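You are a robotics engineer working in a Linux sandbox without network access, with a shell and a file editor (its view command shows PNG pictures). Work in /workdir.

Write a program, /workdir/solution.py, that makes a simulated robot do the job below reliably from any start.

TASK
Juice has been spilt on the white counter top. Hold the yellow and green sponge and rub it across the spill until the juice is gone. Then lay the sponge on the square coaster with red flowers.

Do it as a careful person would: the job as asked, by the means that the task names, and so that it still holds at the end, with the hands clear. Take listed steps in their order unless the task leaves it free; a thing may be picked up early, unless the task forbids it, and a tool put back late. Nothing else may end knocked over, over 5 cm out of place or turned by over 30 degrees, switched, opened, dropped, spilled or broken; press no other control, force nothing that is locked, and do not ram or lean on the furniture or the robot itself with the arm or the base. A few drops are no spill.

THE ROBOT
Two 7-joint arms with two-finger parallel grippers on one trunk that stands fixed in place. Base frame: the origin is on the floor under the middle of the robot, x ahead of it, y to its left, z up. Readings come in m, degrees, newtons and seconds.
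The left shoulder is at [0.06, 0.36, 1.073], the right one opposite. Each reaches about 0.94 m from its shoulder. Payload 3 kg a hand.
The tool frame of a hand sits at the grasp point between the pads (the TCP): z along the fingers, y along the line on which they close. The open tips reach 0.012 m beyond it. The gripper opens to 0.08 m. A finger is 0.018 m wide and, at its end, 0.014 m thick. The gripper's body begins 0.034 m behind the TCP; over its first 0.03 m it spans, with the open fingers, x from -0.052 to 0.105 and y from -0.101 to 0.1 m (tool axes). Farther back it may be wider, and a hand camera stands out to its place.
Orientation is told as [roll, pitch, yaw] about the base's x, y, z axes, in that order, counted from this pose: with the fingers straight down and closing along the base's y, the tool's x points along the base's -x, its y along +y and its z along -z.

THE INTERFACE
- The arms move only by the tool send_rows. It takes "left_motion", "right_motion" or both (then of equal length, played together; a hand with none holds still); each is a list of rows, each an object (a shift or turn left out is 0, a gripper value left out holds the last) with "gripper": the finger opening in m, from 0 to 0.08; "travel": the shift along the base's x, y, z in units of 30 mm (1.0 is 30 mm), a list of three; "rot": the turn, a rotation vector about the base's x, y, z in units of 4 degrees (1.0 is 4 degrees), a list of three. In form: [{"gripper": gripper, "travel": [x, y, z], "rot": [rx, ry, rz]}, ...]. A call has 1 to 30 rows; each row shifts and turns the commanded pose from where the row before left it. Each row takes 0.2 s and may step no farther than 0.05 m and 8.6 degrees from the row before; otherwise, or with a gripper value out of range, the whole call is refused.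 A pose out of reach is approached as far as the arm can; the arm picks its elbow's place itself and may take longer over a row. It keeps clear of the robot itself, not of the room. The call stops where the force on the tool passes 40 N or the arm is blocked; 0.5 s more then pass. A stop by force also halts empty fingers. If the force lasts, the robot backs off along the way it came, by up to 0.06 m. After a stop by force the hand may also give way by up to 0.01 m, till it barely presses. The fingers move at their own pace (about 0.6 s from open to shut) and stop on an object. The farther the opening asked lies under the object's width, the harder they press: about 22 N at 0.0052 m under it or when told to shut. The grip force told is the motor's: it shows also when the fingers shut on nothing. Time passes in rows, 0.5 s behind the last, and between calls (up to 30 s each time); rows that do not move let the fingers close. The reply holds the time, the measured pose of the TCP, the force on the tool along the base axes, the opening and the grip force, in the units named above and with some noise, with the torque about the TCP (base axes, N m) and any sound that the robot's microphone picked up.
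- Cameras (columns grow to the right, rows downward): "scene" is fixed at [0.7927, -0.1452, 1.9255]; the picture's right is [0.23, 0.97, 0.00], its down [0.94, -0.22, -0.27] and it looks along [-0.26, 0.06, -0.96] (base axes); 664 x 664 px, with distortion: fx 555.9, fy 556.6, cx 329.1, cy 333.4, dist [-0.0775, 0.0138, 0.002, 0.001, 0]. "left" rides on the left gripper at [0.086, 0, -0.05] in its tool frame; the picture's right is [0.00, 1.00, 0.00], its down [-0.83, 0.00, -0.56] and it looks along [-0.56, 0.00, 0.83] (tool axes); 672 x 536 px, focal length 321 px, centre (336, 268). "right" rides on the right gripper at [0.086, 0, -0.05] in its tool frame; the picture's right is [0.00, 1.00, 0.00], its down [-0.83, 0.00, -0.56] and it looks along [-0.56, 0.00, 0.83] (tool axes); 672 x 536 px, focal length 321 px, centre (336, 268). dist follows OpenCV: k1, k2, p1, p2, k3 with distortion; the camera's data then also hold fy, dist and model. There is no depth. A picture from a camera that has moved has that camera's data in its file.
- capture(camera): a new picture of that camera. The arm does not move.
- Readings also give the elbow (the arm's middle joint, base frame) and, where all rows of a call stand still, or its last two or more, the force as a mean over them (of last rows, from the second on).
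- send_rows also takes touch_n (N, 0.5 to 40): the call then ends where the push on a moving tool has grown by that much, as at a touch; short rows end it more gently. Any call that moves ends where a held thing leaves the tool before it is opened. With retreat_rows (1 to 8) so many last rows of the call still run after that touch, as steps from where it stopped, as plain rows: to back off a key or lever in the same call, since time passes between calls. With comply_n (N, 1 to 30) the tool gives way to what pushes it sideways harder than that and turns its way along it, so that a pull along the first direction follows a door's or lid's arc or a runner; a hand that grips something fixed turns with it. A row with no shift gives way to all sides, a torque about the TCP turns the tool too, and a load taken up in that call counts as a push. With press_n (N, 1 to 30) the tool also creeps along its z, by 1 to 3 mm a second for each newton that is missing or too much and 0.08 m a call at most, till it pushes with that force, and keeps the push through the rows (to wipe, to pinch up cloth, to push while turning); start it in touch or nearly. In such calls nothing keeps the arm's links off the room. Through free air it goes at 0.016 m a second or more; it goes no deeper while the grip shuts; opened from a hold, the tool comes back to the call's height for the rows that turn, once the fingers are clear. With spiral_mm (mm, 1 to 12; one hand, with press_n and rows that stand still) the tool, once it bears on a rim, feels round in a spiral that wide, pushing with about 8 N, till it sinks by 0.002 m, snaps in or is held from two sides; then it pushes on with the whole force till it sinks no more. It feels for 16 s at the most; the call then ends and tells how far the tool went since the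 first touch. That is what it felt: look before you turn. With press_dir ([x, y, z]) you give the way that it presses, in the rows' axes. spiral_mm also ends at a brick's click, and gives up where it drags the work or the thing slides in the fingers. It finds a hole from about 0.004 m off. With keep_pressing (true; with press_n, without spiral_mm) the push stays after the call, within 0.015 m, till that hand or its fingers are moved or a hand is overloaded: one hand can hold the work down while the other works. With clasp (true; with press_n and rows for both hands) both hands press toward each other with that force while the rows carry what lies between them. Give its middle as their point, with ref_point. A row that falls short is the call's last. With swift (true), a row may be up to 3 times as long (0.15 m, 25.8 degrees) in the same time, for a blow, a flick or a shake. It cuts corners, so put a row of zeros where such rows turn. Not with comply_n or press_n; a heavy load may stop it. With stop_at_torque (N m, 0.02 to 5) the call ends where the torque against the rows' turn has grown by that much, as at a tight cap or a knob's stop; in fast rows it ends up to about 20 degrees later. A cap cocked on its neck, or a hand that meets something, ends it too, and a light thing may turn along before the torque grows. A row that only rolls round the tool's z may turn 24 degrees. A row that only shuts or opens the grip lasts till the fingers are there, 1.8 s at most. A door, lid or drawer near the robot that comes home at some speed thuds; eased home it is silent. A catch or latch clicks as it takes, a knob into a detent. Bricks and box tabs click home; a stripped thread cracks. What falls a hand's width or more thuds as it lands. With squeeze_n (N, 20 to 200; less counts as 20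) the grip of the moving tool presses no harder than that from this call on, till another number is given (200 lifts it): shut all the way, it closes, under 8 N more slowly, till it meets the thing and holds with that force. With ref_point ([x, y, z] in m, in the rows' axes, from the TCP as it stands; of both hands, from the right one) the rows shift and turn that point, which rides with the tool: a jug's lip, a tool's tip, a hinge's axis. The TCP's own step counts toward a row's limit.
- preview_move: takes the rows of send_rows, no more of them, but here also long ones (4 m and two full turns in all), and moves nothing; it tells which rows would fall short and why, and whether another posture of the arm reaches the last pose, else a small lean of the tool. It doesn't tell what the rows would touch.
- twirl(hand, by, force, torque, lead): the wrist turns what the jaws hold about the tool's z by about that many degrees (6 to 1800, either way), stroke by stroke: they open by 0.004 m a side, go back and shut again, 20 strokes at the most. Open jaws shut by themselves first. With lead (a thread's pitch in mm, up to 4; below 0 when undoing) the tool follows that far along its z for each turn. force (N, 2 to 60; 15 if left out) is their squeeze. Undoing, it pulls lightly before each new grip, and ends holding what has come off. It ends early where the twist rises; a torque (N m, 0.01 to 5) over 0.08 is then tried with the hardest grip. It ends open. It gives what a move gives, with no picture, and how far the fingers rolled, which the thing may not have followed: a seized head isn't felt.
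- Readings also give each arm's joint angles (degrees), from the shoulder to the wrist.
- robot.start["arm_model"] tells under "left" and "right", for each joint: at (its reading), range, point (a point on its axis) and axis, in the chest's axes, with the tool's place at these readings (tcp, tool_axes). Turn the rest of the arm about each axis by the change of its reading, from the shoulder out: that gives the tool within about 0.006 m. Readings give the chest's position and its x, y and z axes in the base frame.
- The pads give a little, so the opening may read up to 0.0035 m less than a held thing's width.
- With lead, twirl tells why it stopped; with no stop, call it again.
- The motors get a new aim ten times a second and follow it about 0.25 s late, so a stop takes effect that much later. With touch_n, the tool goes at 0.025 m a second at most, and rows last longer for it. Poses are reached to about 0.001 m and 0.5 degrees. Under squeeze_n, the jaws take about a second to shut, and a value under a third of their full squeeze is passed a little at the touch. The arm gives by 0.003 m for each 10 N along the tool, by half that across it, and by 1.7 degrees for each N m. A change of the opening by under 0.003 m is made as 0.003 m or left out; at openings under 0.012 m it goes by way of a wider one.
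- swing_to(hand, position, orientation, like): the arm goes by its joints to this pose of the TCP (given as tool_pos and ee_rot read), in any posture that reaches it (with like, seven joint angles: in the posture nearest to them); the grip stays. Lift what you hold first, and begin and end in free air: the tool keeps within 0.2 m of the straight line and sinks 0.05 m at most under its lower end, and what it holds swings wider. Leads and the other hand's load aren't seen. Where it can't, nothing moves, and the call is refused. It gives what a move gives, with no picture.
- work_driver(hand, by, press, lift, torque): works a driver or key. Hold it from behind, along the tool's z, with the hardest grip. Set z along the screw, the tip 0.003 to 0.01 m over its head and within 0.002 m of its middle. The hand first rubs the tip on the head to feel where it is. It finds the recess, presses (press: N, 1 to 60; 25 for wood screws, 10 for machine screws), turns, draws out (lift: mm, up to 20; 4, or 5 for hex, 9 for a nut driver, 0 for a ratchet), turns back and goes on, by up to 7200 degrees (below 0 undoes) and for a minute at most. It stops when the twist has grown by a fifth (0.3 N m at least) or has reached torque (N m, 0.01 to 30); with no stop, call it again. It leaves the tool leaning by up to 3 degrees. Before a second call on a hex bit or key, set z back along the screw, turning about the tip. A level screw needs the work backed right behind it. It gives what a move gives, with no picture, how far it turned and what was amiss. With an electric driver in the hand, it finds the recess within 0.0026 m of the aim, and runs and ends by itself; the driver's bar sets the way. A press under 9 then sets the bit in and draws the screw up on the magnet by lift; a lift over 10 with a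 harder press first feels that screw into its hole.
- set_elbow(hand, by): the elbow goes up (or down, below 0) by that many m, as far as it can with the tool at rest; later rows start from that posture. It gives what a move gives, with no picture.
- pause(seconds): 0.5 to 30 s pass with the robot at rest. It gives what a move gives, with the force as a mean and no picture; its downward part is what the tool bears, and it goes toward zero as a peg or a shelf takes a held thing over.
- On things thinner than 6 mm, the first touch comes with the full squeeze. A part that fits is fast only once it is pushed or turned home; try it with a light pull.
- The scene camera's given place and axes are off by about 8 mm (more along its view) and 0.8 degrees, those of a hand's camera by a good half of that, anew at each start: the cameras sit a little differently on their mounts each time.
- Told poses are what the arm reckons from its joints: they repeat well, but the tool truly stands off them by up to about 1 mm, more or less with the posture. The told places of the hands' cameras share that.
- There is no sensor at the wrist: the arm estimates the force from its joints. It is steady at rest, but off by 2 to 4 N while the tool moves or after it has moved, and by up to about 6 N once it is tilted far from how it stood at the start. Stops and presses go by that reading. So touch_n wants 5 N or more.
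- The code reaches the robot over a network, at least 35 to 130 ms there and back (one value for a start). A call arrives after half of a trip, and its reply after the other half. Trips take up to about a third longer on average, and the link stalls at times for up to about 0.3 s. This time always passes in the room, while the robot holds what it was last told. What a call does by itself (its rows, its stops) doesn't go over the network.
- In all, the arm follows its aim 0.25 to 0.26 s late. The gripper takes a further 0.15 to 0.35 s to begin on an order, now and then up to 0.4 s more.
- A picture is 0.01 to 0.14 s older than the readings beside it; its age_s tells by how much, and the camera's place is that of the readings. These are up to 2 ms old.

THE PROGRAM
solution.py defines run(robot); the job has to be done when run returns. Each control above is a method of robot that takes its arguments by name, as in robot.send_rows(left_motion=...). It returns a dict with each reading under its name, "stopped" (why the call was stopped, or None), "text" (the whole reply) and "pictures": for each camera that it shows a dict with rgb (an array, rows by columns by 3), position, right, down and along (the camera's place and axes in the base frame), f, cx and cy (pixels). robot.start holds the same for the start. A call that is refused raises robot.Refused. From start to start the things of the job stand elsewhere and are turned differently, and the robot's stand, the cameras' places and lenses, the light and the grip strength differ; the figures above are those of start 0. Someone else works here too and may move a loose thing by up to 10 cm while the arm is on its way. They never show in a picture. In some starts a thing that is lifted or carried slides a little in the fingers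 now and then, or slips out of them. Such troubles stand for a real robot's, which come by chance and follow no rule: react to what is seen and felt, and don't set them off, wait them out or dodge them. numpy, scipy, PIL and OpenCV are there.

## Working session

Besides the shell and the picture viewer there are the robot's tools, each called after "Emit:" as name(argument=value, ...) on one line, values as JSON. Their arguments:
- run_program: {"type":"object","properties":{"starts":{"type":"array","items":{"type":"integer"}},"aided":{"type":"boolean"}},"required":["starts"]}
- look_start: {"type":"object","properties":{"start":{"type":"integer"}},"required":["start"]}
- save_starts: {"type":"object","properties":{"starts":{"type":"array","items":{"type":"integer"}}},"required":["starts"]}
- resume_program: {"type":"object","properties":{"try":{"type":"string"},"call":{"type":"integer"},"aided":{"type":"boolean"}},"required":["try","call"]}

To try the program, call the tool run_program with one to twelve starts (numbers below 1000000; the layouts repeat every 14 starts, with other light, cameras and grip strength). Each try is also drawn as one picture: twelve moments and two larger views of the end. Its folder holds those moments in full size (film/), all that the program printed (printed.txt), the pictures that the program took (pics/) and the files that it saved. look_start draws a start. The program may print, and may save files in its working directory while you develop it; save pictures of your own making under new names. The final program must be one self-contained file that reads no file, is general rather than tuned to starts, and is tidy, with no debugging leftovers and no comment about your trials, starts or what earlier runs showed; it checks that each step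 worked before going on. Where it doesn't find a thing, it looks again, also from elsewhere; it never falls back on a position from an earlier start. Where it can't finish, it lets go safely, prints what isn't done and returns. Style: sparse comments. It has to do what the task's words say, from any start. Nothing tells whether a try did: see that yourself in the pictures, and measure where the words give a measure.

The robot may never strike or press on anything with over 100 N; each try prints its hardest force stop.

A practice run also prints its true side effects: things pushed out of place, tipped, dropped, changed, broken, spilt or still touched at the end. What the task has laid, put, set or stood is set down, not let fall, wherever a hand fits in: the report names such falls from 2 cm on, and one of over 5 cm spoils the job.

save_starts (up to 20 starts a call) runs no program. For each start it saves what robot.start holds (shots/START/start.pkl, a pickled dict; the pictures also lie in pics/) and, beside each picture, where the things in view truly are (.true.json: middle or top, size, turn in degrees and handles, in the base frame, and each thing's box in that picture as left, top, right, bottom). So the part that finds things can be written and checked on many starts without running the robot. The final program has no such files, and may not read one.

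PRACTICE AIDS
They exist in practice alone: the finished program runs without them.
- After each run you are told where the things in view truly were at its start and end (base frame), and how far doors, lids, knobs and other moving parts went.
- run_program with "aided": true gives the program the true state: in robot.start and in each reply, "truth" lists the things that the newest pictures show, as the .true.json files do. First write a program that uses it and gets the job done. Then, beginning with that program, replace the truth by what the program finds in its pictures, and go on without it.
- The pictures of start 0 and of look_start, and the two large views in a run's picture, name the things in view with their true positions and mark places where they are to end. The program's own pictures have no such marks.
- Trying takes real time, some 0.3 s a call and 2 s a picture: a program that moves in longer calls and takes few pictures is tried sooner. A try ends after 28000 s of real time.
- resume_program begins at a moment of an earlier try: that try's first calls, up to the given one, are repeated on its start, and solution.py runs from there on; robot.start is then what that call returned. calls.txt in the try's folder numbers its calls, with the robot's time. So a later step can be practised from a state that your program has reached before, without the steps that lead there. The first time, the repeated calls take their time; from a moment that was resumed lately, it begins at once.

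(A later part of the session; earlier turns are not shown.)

View /tmp/m.png

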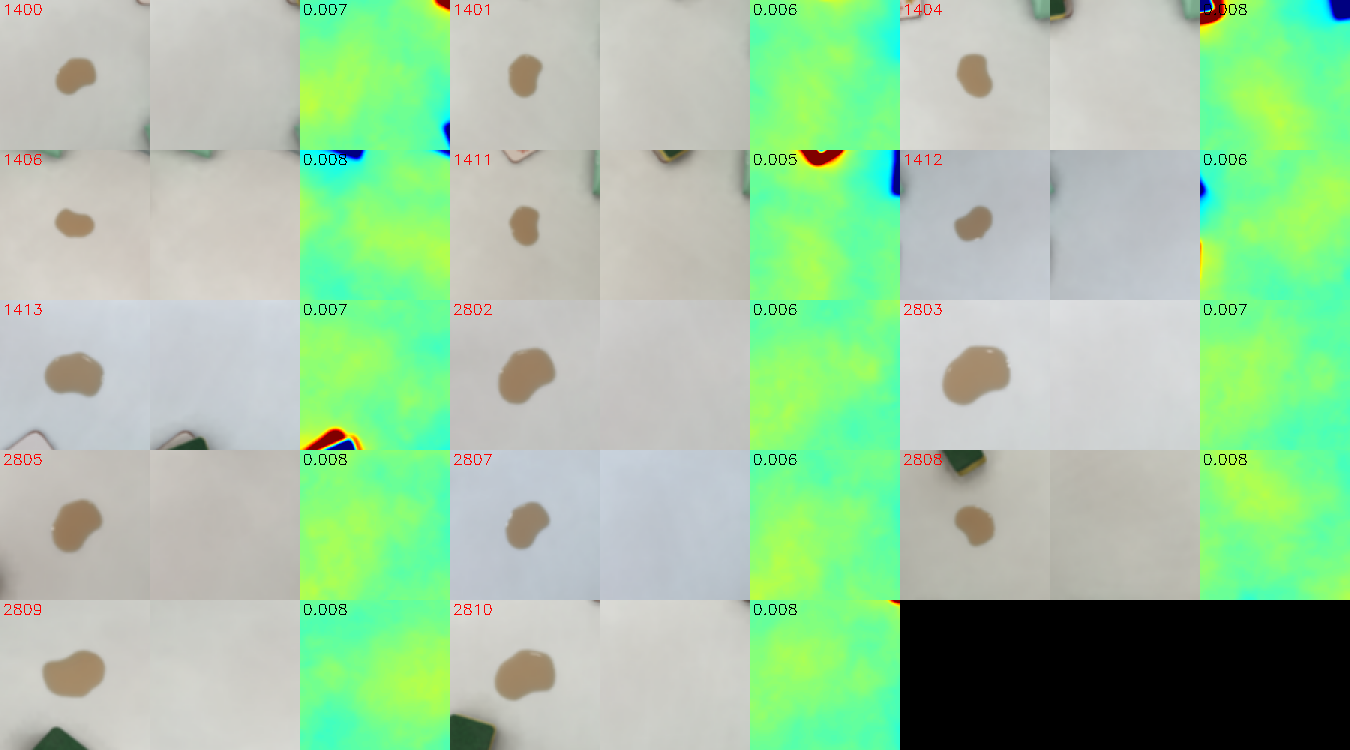

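Emit:
run_program(starts=[31415,27182,16180,141421,173205,223606,57721,66260,299792,602214,98066,137035])

```text
start 31415: the program ran to its end; ended at 103 s after 89 calls; force stops 0; side effects: none; picture: runs/019_start31415/film.png
truly, at the start (base frame, m): sponge middle [0.88, -0.242, 0.926]; floral coaster middle [0.879, 0.08, 0.912], turned 11.0 degrees; tape end middle [0.66, 0.277, 1.016], its own corners [[0.697, 0.265, 1.032], [0.636, 0.31, 1.003], [0.621, 0.29, 1.003], [0.683, 0.245, 1.032]], 100% lying open; tape hub middle [0.709, 0.24, 0.989], turned 54.0 degrees; tape roll middle [0.709, 0.24, 0.988], turned 54.0 degrees; gumball middle [0.728, 0.351, 1.021], turned -45.0 degrees; gumball machine lid middle [0.759, 0.369, 1.107], turned -123.0 degrees; gumball middle [0.738, 0.34, 1.022], turned -45.0 degrees; tape dispenser middle [0.704, 0.244, 0.961], turned -36.0 degrees; gumball middle [0.727, 0.371, 1.02], turned -45.0 degrees; gumball middle [0.751, 0.333, 1.021], turned -45.0 degrees; gumball middle [0.738, 0.372, 1.029], turned -45.0 degrees; gumball middle [0.734, 0.361, 1.011], turned -45.0 degrees; gumball middle [0.743, 0.349, 1.011], turned -45.0 degrees; gumball middle [0.767, 0.328, 1.028], turned -45.0 degrees; gumball middle [0.766, 0.344, 1.031], turned -45.0 degrees
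truly, at the end (base frame, m): sponge middle [0.877, 0.079, 0.931]; floral coaster middle [0.879, 0.08, 0.912], turned 11.0 degrees
truly, parts that move: top left unit drawer slides from 0 (shut) to 475 (open) mm: 0 at the start, 0 to 0 on the way, 0 at the end; tear bar turns from 0 (shut) to 35 (open) degrees: -0.5 at the start, -0.5 to -0.5 on the way, -0.5 at the end
Done.

start 27182: the program ran to its end; ended at 77 s after 66 calls; force stops 0; side effects: none; picture: runs/019_start27182/film.png
truly, at the start (base frame, m): sponge middle [0.767, -0.086, 0.926]; floral coaster middle [0.326, 0.094, 0.912], turned 168.0 degrees; tape end middle [0.589, 0.348, 1.016], its own corners [[0.627, 0.335, 1.032], [0.566, 0.38, 1.003], [0.551, 0.36, 1.003], [0.612, 0.315, 1.032]], 100% lying open; tape hub middle [0.639, 0.311, 0.989], turned 54.0 degrees; tape roll middle [0.639, 0.311, 0.988], turned 54.0 degrees; tape dispenser middle [0.633, 0.315, 0.961], turned -36.0 degrees; gumball middle [0.657, 0.422, 1.021], turned -45.0 degrees; gumball middle [0.667, 0.41, 1.022], turned -45.0 degrees; gumball middle [0.681, 0.404, 1.021], turned -45.0 degrees; gumball machine lid middle [0.688, 0.439, 1.107], turned -123.0 degrees; gumball middle [0.656, 0.442, 1.02], turned -45.0 degrees; gumball middle [0.672, 0.42, 1.011], turned -45.0 degrees; gumball middle [0.663, 0.432, 1.011], turned -45.0 degrees; gumball middle [0.697, 0.399, 1.028], turned -45.0 degrees; gumball middle [0.652, 0.455, 1.026], turned -45.0 degrees; gumball middle [0.668, 0.443, 1.029], turned -45.0 degrees
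truly, at the end (base frame, m): sponge middle [0.326, 0.094, 0.931]; floral coaster middle [0.326, 0.094, 0.912], turned 168.0 degrees; gumball machine lid middle [0.688, 0.439, 1.107], turned -123.0 degrees; tape end middle [0.589, 0.348, 1.016], its own corners [[0.627, 0.335, 1.032], [0.566, 0.38, 1.003], [0.551, 0.36, 1.003], [0.612, 0.315, 1.032]], 100% lying open; gumball middle [0.652, 0.455, 1.026], turned -45.0 degrees; gumball middle [0.661, 0.467, 1.025], turned -45.0 degrees; gumball middle [0.656, 0.442, 1.02], turned -45.0 degrees; gumball middle [0.657, 0.422, 1.021], turned -45.0 degrees; gumball middle [0.671, 0.463, 1.035], turned -45.0 degrees; gumball middle [0.668, 0.443, 1.029], turned -45.0 degrees; gumball middle [0.674, 0.477, 1.03], turned -45.0 degrees
truly, parts that move: tear bar turns from 0 (shut) to 35 (open) degrees: -0.5 at the start, -0.5 to -0.5 on the way, -0.5 at the end; top left unit drawer slides from 0 (shut) to 475 (open) mm: 0 at the start, 0 to 0 on the way, 0 at the end; second left unit drawer slides from 0 (shut) to 475 (open) mm: 0 at the start, 0 to 0 on the way, 0 at the end
Done.

start 16180: the program ran to its end; ended at 73 s after 60 calls; force stops 0; side effects: none; picture: runs/019_start16180/film.png
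truly, at the start (base frame, m): sponge middle [0.857, 0.023, 0.926]; floral coaster middle [0.517, 0.025, 0.912], turned 127.0 degrees; tape end middle [0.624, 0.312, 1.016], its own corners [[0.662, 0.3, 1.032], [0.601, 0.345, 1.003], [0.586, 0.325, 1.003], [0.647, 0.28, 1.032]], 100% lying open; tape hub middle [0.674, 0.276, 0.989], turned 54.0 degrees; tape roll middle [0.674, 0.276, 0.988], turned 54.0 degrees; gumball machine lid middle [0.724, 0.404, 1.107], turned -123.0 degrees; gumball middle [0.693, 0.387, 1.021], turned -45.0 degrees; gumball middle [0.702, 0.375, 1.022], turned -45.0 degrees; tape dispenser middle [0.668, 0.28, 0.961], turned -36.0 degrees; gumball middle [0.687, 0.42, 1.026], turned -45.0 degrees; gumball middle [0.691, 0.407, 1.02], turned -45.0 degrees; gumball middle [0.716, 0.369, 1.021], turned -45.0 degrees; gumball middle [0.703, 0.408, 1.029], turned -45.0 degrees; gumball middle [0.698, 0.397, 1.011], turned -45.0 degrees; gumball middle [0.708, 0.385, 1.011], turned -45.0 degrees; gumball middle [0.732, 0.364, 1.028], turned -45.0 degrees
truly, at the end (base frame, m): sponge middle [0.518, 0.023, 0.931]; floral coaster middle [0.517, 0.025, 0.912], turned 127.0 degrees; gumball machine lid middle [0.724, 0.404, 1.107], turned -123.0 degrees; tape end middle [0.624, 0.312, 1.016], its own corners [[0.662, 0.3, 1.032], [0.601, 0.345, 1.003], [0.586, 0.325, 1.003], [0.647, 0.28, 1.032]], 100% lying open
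truly, parts that move: tear bar turns from 0 (shut) to 35 (open) degrees: -0.4 at the start, -0.4 to -0.4 on the way, -0.4 at the end
Done.

start 141421: the program ran to its end; ended at 78 s after 69 calls; force stops 0; side effects: none; picture: runs/019_start141421/film.png
truly, at the start (base frame, m): sponge middle [0.699, -0.255, 0.926]; floral coaster middle [0.43, 0.042, 0.912], turned 17.0 degrees; tape end middle [0.66, 0.277, 1.016], its own corners [[0.697, 0.265, 1.032], [0.636, 0.31, 1.003], [0.621, 0.29, 1.003], [0.683, 0.245, 1.032]], 100% lying open; gumball machine lid middle [0.759, 0.369, 1.107], turned -123.0 degrees; tape hub middle [0.709, 0.24, 0.989], turned 54.0 degrees; tape roll middle [0.709, 0.24, 0.988], turned 54.0 degrees; gumball middle [0.738, 0.34, 1.022], turned -45.0 degrees; gumball middle [0.767, 0.328, 1.028], turned -45.0 degrees; gumball middle [0.751, 0.333, 1.021], turned -45.0 degrees; gumball middle [0.728, 0.351, 1.021], turned -45.0 degrees; gumball middle [0.766, 0.344, 1.031], turned -45.0 degrees; gumball middle [0.738, 0.372, 1.029], turned -45.0 degrees; gumball middle [0.781, 0.336, 1.027], turned -45.0 degrees; first stirring spring middle [0.758, 0.355, 1.024], turned to -0.0 degrees (shut 0.0, open 100.0); gumball middle [0.766, 0.363, 1.033], turned -45.0 degrees; gumball middle [0.743, 0.349, 1.011], turned -45.0 degrees
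truly, at the end (base frame, m): sponge middle [0.431, 0.044, 0.931]; floral coaster middle [0.429, 0.042, 0.912], turned 17.0 degrees
truly, parts that move: first stirring spring turns from 0 (shut) to 100 (open) degrees: -0 at the start, -0 to -0 on the way, -0 at the end; top left unit drawer slides from 0 (shut) to 475 (open) mm: 0 at the start, 0 to 0 on the way, 0 at the end; tear bar turns from 0 (shut) to 35 (open) degrees: -0.4 at the start, -0.4 to -0.4 on the way, -0.4 at the end
Done.

start 173205: the program ran to its end; ended at 77 s after 66 calls; force stops 0; side effects: none; picture: runs/019_start173205/film.png
truly, at the start (base frame, m): sponge middle [0.902, -0.302, 0.926]; floral coaster middle [0.503, 0.071, 0.912], turned -85.0 degrees; tape end middle [0.589, 0.277, 1.016], its own corners [[0.627, 0.265, 1.032], [0.565, 0.31, 1.003], [0.551, 0.29, 1.003], [0.612, 0.245, 1.032]], 100% lying open; tape hub middle [0.638, 0.241, 0.989], turned 54.0 degrees; tape roll middle [0.638, 0.241, 0.988], turned 54.0 degrees; tape dispenser middle [0.633, 0.245, 0.961], turned -36.0 degrees; gumball middle [0.697, 0.329, 1.028], turned -45.0 degrees; gumball middle [0.681, 0.334, 1.021], turned -45.0 degrees; gumball machine lid middle [0.688, 0.369, 1.107], turned -123.0 degrees; gumball middle [0.667, 0.34, 1.022], turned -45.0 degrees; gumball middle [0.695, 0.344, 1.031], turned -45.0 degrees; gumball middle [0.657, 0.351, 1.021], turned -45.0 degrees; gumball middle [0.71, 0.336, 1.027], turned -45.0 degrees; gumball middle [0.699, 0.339, 1.017], turned -45.0 degrees; gumball middle [0.686, 0.344, 1.011], turned -45.0 degrees; gumball middle [0.672, 0.35, 1.011], turned -45.0 degrees
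truly, at the end (base frame, m): sponge middle [0.505, 0.068, 0.931]; floral coaster middle [0.503, 0.071, 0.912], turned -85.0 degrees; gumball machine lid middle [0.688, 0.369, 1.107], turned -123.0 degrees; tape end middle [0.589, 0.277, 1.016], its own corners [[0.627, 0.265, 1.032], [0.565, 0.31, 1.003], [0.551, 0.29, 1.003], [0.612, 0.245, 1.032]], 100% lying open; gumball middle [0.652, 0.384, 1.026], turned -45.0 degrees; gumball middle [0.66, 0.396, 1.025], turned -45.0 degrees; gumball middle [0.656, 0.372, 1.02], turned -45.0 degrees
truly, parts that move: top left unit drawer slides from 0 (shut) to 475 (open) mm: 0 at the start, 0 to 0 on the way, 0 at the end; tear bar turns from 0 (shut) to 35 (open) degrees: -0.4 at the start, -0.4 to -0.4 on the way, -0.4 at the end; second left unit drawer slides from 0 (shut) to 475 (open) mm: 0 at the start, 0 to 0 on the way, 0 at the end
Done.

start 223606: the program ran to its end; ended at 76 s after 66 calls; force stops 0; side effects: none; picture: runs/019_start223606/film.png
truly, at the start (base frame, m): sponge middle [0.926, -0.339, 0.926]; floral coaster middle [0.605, 0.145, 0.912], turned 22.0 degrees; tape end middle [0.66, 0.277, 1.016], its own corners [[0.697, 0.265, 1.032], [0.636, 0.31, 1.003], [0.621, 0.29, 1.003], [0.683, 0.245, 1.032]], 100% lying open; gumball machine lid middle [0.759, 0.369, 1.107], turned -123.0 degrees; tape hub middle [0.709, 0.24, 0.989], turned 54.0 degrees; tape roll middle [0.709, 0.24, 0.988], turned 54.0 degrees; gumball middle [0.728, 0.351, 1.021], turned -45.0 degrees; gumball middle [0.738, 0.34, 1.022], turned -45.0 degrees; gumball middle [0.751, 0.333, 1.021], turned -45.0 degrees; gumball middle [0.727, 0.371, 1.02], turned -45.0 degrees; gumball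 middle [0.738, 0.372, 1.029], turned -45.0 degrees; gumball middle [0.767, 0.328, 1.028], turned -45.0 degrees; gumball middle [0.722, 0.384, 1.026], turned -45.0 degrees; gumball middle [0.743, 0.349, 1.011], turned -45.0 degrees; gumball middle [0.734, 0.361, 1.011], turned -45.0 degrees; gumball middle [0.766, 0.344, 1.031], turned -45.0 degrees
truly, at the end (base frame, m): sponge middle [0.606, 0.139, 0.931]; floral coaster middle [0.605, 0.145, 0.912], turned 22.0 degrees
truly, parts that move: top left unit drawer slides from 0 (shut) to 475 (open) mm: 0 at the start, 0 to 0 on the way, 0 at the end; tear bar turns from 0 (shut) to 35 (open) degrees: -0.4 at the start, -0.4 to -0.4 on the way, -0.4 at the end; second left unit drawer slides from 0 (shut) to 475 (open) mm: 0 at the start, 0 to 0 on the way, 0 at the end
Done.

start 57721: the program ran to its end; ended at 108 s after 90 calls; force stops 0; side effects: none; picture: runs/019_start57721/film.png
truly, at the start (base frame, m): sponge middle [0.88, -0.241, 0.926]; floral coaster middle [0.879, 0.08, 0.912], turned 11.0 degrees; tape end middle [0.66, 0.277, 1.016], its own corners [[0.697, 0.265, 1.032], [0.636, 0.31, 1.003], [0.621, 0.29, 1.003], [0.682, 0.245, 1.032]], 100% lying open; tape hub middle [0.709, 0.241, 0.989], turned 54.0 degrees; tape roll middle [0.709, 0.241, 0.988], turned 54.0 degrees; gumball machine lid middle [0.759, 0.369, 1.107], turned -123.0 degrees; gumball middle [0.738, 0.34, 1.022], turned -45.0 degrees; gumball middle [0.728, 0.351, 1.021], turned -45.0 degrees; gumball middle [0.751, 0.334, 1.021], turned -45.0 degrees; gumball middle [0.767, 0.329, 1.028], turned -45.0 degrees; gumball middle [0.766, 0.344, 1.031], turned -45.0 degrees; gumball middle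 [0.743, 0.35, 1.011], turned -45.0 degrees; gumball middle [0.738, 0.372, 1.029], turned -45.0 degrees; gumball middle [0.727, 0.372, 1.02], turned -45.0 degrees; first stirring spring middle [0.758, 0.355, 1.024], turned to -0.0 degrees (shut 0.0, open 100.0); gumball middle [0.734, 0.361, 1.011], turned -45.0 degrees
truly, at the end (base frame, m): sponge middle [0.876, 0.076, 0.931]; floral coaster middle [0.879, 0.08, 0.912], turned 11.0 degrees
truly, parts that move: first stirring spring turns from 0 (shut) to 100 (open) degrees: -0 at the start, -0 to -0 on the way, -0 at the end; top left unit drawer slides from 0 (shut) to 475 (open) mm: 0 at the start, 0 to 0 on the way, 0 at the end; tear bar turns from 0 (shut) to 35 (open) degrees: -0.5 at the start, -0.5 to -0.5 on the way, -0.5 at the end
Done.

start 66260: the program ran to its end; ended at 77 s after 67 calls; force stops 0; side effects: none; picture: runs/019_start66260/film.png
truly, at the start (base frame, m): sponge middle [0.926, -0.339, 0.926]; floral coaster middle [0.605, 0.145, 0.912], turned 22.0 degrees; tape end middle [0.66, 0.277, 1.016], its own corners [[0.697, 0.265, 1.032], [0.636, 0.31, 1.003], [0.621, 0.29, 1.003], [0.682, 0.245, 1.032]], 100% lying open; tape hub middle [0.709, 0.241, 0.989], turned 54.0 degrees; tape roll middle [0.709, 0.241, 0.988], turned 54.0 degrees; tape dispenser middle [0.704, 0.245, 0.961], turned -36.0 degrees; gumball machine lid middle [0.759, 0.369, 1.107], turned -123.0 degrees; gumball middle [0.738, 0.34, 1.022], turned -45.0 degrees; gumball middle [0.728, 0.351, 1.021], turned -45.0 degrees; gumball middle [0.751, 0.334, 1.021], turned -45.0 degrees; gumball middle [0.767, 0.329, 1.028], turned -45.0 degrees; gumball middle [0.766, 0.344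, 1.031], turned -45.0 degrees; gumball middle [0.743, 0.35, 1.011], turned -45.0 degrees; gumball middle [0.727, 0.372, 1.02], turned -45.0 degrees; gumball middle [0.734, 0.361, 1.011], turned -45.0 degrees; gumball middle [0.769, 0.339, 1.017], turned -45.0 degrees
truly, at the end (base frame, m): sponge middle [0.607, 0.14, 0.931]; floral coaster middle [0.605, 0.145, 0.912], turned 22.0 degrees
truly, parts that move: top left unit drawer slides from 0 (shut) to 475 (open) mm: 0 at the start, 0 to 0 on the way, 0 at the end; tear bar turns from 0 (shut) to 35 (open) degrees: -0.4 at the start, -0.4 to -0.4 on the way, -0.4 at the end; second left unit drawer slides from 0 (shut) to 475 (open) mm: 0 at the start, 0 to 0 on the way, 0 at the end; gumball machine crank turns from 0 (shut) to 360 (open) degrees: -0 at the start, -0 to -0 on the way, -0 at the end
Done.

start 299792: the program ran to its end; ended at 72 s after 60 calls; force stops 0; side effects: none; picture: runs/019_start299792/film.png
truly, at the start (base frame, m): sponge middle [0.857, 0.023, 0.926]; floral coaster middle [0.517, 0.025, 0.912], turned 127.0 degrees; tape end middle [0.624, 0.312, 1.016], its own corners [[0.662, 0.3, 1.032], [0.601, 0.345, 1.003], [0.586, 0.325, 1.003], [0.647, 0.28, 1.032]], 100% lying open; tape hub middle [0.674, 0.276, 0.989], turned 54.0 degrees; tape roll middle [0.674, 0.276, 0.988], turned 54.0 degrees; gumball machine lid middle [0.724, 0.404, 1.107], turned -123.0 degrees; gumball middle [0.693, 0.386, 1.021], turned -45.0 degrees; tape dispenser middle [0.668, 0.28, 0.961], turned -36.0 degrees; gumball middle [0.702, 0.375, 1.022], turned -45.0 degrees; gumball middle [0.716, 0.369, 1.021], turned -45.0 degrees; gumball middle [0.692, 0.407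, 1.02], turned -45.0 degrees; gumball middle [0.703, 0.408, 1.029], turned -45.0 degrees; gumball middle [0.698, 0.396, 1.011], turned -45.0 degrees; gumball middle [0.708, 0.385, 1.011], turned -45.0 degrees; gumball middle [0.732, 0.364, 1.028], turned -45.0 degrees; gumball middle [0.73, 0.379, 1.031], turned -45.0 degrees
truly, at the end (base frame, m): sponge middle [0.517, 0.024, 0.931]; floral coaster middle [0.517, 0.025, 0.912], turned 127.0 degrees; gumball machine lid middle [0.724, 0.404, 1.107], turned -123.0 degrees; tape end middle [0.624, 0.312, 1.016], its own corners [[0.662, 0.3, 1.032], [0.601, 0.345, 1.003], [0.586, 0.325, 1.003], [0.647, 0.28, 1.032]], 100% lying open
truly, parts that move: tear bar turns from 0 (shut) to 35 (open) degrees: -0.4 at the start, -0.4 to -0.4 on the way, -0.4 at the end
Done.

start 602214: the program ran to its end; ended at 75 s after 62 calls; force stops 0; side effects: none; picture: runs/019_start602214/film.png
truly, at the start (base frame, m): sponge middle [0.942, -0.206, 0.926]; floral coaster middle [0.537, 0.06, 0.912], turned -130.0 degrees; tape end middle [0.66, 0.348, 1.016], its own corners [[0.697, 0.336, 1.032], [0.636, 0.381, 1.003], [0.621, 0.361, 1.003], [0.682, 0.316, 1.032]], 100% lying open; tape hub middle [0.709, 0.311, 0.989], turned 54.0 degrees; tape roll middle [0.709, 0.311, 0.988], turned 54.0 degrees; tape dispenser middle [0.704, 0.315, 0.961], turned -36.0 degrees; gumball middle [0.738, 0.411, 1.022], turned -45.0 degrees; gumball middle [0.728, 0.422, 1.021], turned -45.0 degrees; gumball middle [0.751, 0.404, 1.021], turned -45.0 degrees; gumball middle [0.767, 0.399, 1.028], turned -45.0 degrees; gumball middle [0.743, 0.42, 1.011], turned -45.0 degrees; gumball middle [0.734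, 0.432, 1.011], turned -45.0 degrees; gumball middle [0.727, 0.442, 1.02], turned -45.0 degrees; gumball machine lid middle [0.759, 0.44, 1.107], turned -123.0 degrees; gumball middle [0.766, 0.415, 1.031], turned -45.0 degrees; gumball middle [0.757, 0.414, 1.011], turned -45.0 degrees
truly, at the end (base frame, m): sponge middle [0.536, 0.061, 0.931]; floral coaster middle [0.537, 0.06, 0.912], turned -130.0 degrees
truly, parts that move: top left unit drawer slides from 0 (shut) to 475 (open) mm: 0 at the start, 0 to 0 on the way, 0 at the end; tear bar turns from 0 (shut) to 35 (open) degrees: -0.5 at the start, -0.5 to -0.5 on the way, -0.5 at the end
Done.

start 98066: the program ran to its end; ended at 75 s after 62 calls; force stops 0; side effects: none; picture: runs/019_start98066/film.png
truly, at the start (base frame, m): sponge middle [0.857, 0.023, 0.926]; floral coaster middle [0.517, 0.025, 0.912], turned 127.0 degrees; tape end middle [0.624, 0.312, 1.016], its own corners [[0.662, 0.3, 1.032], [0.601, 0.345, 1.003], [0.586, 0.325, 1.003], [0.647, 0.28, 1.032]], 100% lying open; tape hub middle [0.674, 0.276, 0.989], turned 54.0 degrees; tape roll middle [0.674, 0.276, 0.988], turned 54.0 degrees; gumball machine lid middle [0.724, 0.404, 1.107], turned -123.0 degrees; gumball middle [0.702, 0.375, 1.022], turned -45.0 degrees; gumball middle [0.693, 0.387, 1.021], turned -45.0 degrees; gumball middle [0.716, 0.369, 1.021], turned -45.0 degrees; gumball middle [0.732, 0.364, 1.028], turned -45.0 degrees; tape dispenser middle [0.668, 0.28, 0.961], turned -36.0 degrees; gumball middle [0.73, 0.379, 1.031], turned -45.0 degrees; gumball middle [0.708, 0.385, 1.011], turned -45.0 degrees; gumball middle [0.703, 0.408, 1.029], turned -45.0 degrees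; gumball middle [0.691, 0.407, 1.02], turned -45.0 degrees; gumball middle [0.698, 0.397, 1.011], turned -45.0 degrees
truly, at the end (base frame, m): sponge middle [0.515, 0.028, 0.931]; floral coaster middle [0.517, 0.025, 0.912], turned 127.0 degrees; gumball machine lid middle [0.724, 0.404, 1.107], turned -123.0 degrees; tape end middle [0.624, 0.312, 1.016], its own corners [[0.662, 0.3, 1.032], [0.601, 0.345, 1.003], [0.586, 0.325, 1.003], [0.647, 0.28, 1.032]], 100% lying open
truly, parts that move: tear bar turns from 0 (shut) to 35 (open) degrees: -0.5 at the start, -0.5 to -0.5 on the way, -0.5 at the end
Done.

start 137035: the program ran to its end; ended at 76 s after 66 calls; force stops 0; side effects: none; picture: runs/019_start137035/film.png
truly, at the start (base frame, m): sponge middle [0.592, -0.119, 0.926]; floral coaster middle [0.378, 0.1, 0.912], turned -40.0 degrees; gumball machine lid middle [0.688, 0.44, 1.107], turned -123.0 degrees; tape end middle [0.589, 0.348, 1.016], its own corners [[0.626, 0.336, 1.032], [0.565, 0.381, 1.003], [0.551, 0.361, 1.003], [0.612, 0.316, 1.032]], 100% lying open; gumball middle [0.667, 0.411, 1.022], turned -45.0 degrees; gumball middle [0.657, 0.422, 1.021], turned -45.0 degrees; gumball middle [0.697, 0.399, 1.028], turned -45.0 degrees; gumball middle [0.681, 0.404, 1.021], turned -45.0 degrees; tape hub middle [0.638, 0.311, 0.989], turned 54.0 degrees; gumball middle [0.695, 0.415, 1.031], turned -45.0 degrees; tape roll middle [0.638, 0.311, 0.988], turned 54.0 degrees; gumball middle [0.667, 0.443, 1.029], turned -45.0 degrees; gumball middle [0.656, 0.442, 1.02], turned -45.0 degrees; gumball middle [0.652, 0.455, 1.026], turned -45.0 degrees; gumball middle [0.695, 0.434, 1.033], turned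 -45.0 degrees; first stirring spring middle [0.687, 0.426, 1.024], turned to -0.0 degrees (shut 0.0, open 100.0)
truly, at the end (base frame, m): sponge middle [0.379, 0.102, 0.931]; floral coaster middle [0.378, 0.1, 0.912], turned -40.0 degrees; gumball machine lid middle [0.688, 0.44, 1.107], turned -123.0 degrees; tape end middle [0.589, 0.348, 1.016], its own corners [[0.626, 0.336, 1.032], [0.565, 0.381, 1.003], [0.551, 0.361, 1.003], [0.612, 0.316, 1.032]], 100% lying open; gumball middle [0.652, 0.455, 1.026], turned -45.0 degrees; gumball middle [0.66, 0.467, 1.025], turned -45.0 degrees; gumball middle [0.656, 0.442, 1.02], turned -45.0 degrees; gumball middle [0.657, 0.422, 1.021], turned -45.0 degrees; gumball middle [0.671, 0.463, 1.035], turned -45.0 degrees; gumball middle [0.667, 0.443, 1.029], turned -45.0 degrees; gumball middle [0.674, 0.478, 1.03], turned -45.0 degrees
truly, parts that move: first stirring spring turns from 0 (shut) to 100 (open) degrees: -0 at the start, -0 to -0 on the way, -0 at the end; left cupboard door turns from 0 (shut) to 108 (open) degrees: 0 at the start, 0 to 0 on the way, 0 at the end; tear bar turns from 0 (shut) to 35 (open) degrees: -0.4 at the start, -0.4 to -0.4 on the way, -0.4 at the end
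Done.
```

```bash
cd /workdir/dev; python3 t15.py ../runs/019_*
```

```text
019_start137035 max warmth left on the spill 0.008 before 0.397
019_start141421 max warmth left on the spill 0.008 before 0.417
019_start16180 max warmth left on the spill 0.006 before 0.399
019_start173205 max warmth left on the spill 0.005 before 0.401
019_start223606 max warmth left on the spill 0.007 before 0.4
019_start27182 max warmth left on the spill 0.01 before 0.41
019_start299792 max warmth left on the spill 0.008 before 0.386
019_start31415 max warmth left on the spill 0.006 before 0.402
019_start57721 max warmth left on the spill 0.006 before 0.399
019_start602214 max warmth left on the spill 0.012 before 0.401
019_start66260 max warmth left on the spill 0.006 before 0.403
019_start98066 max warmth left on the spill 0.006 before 0.393
```

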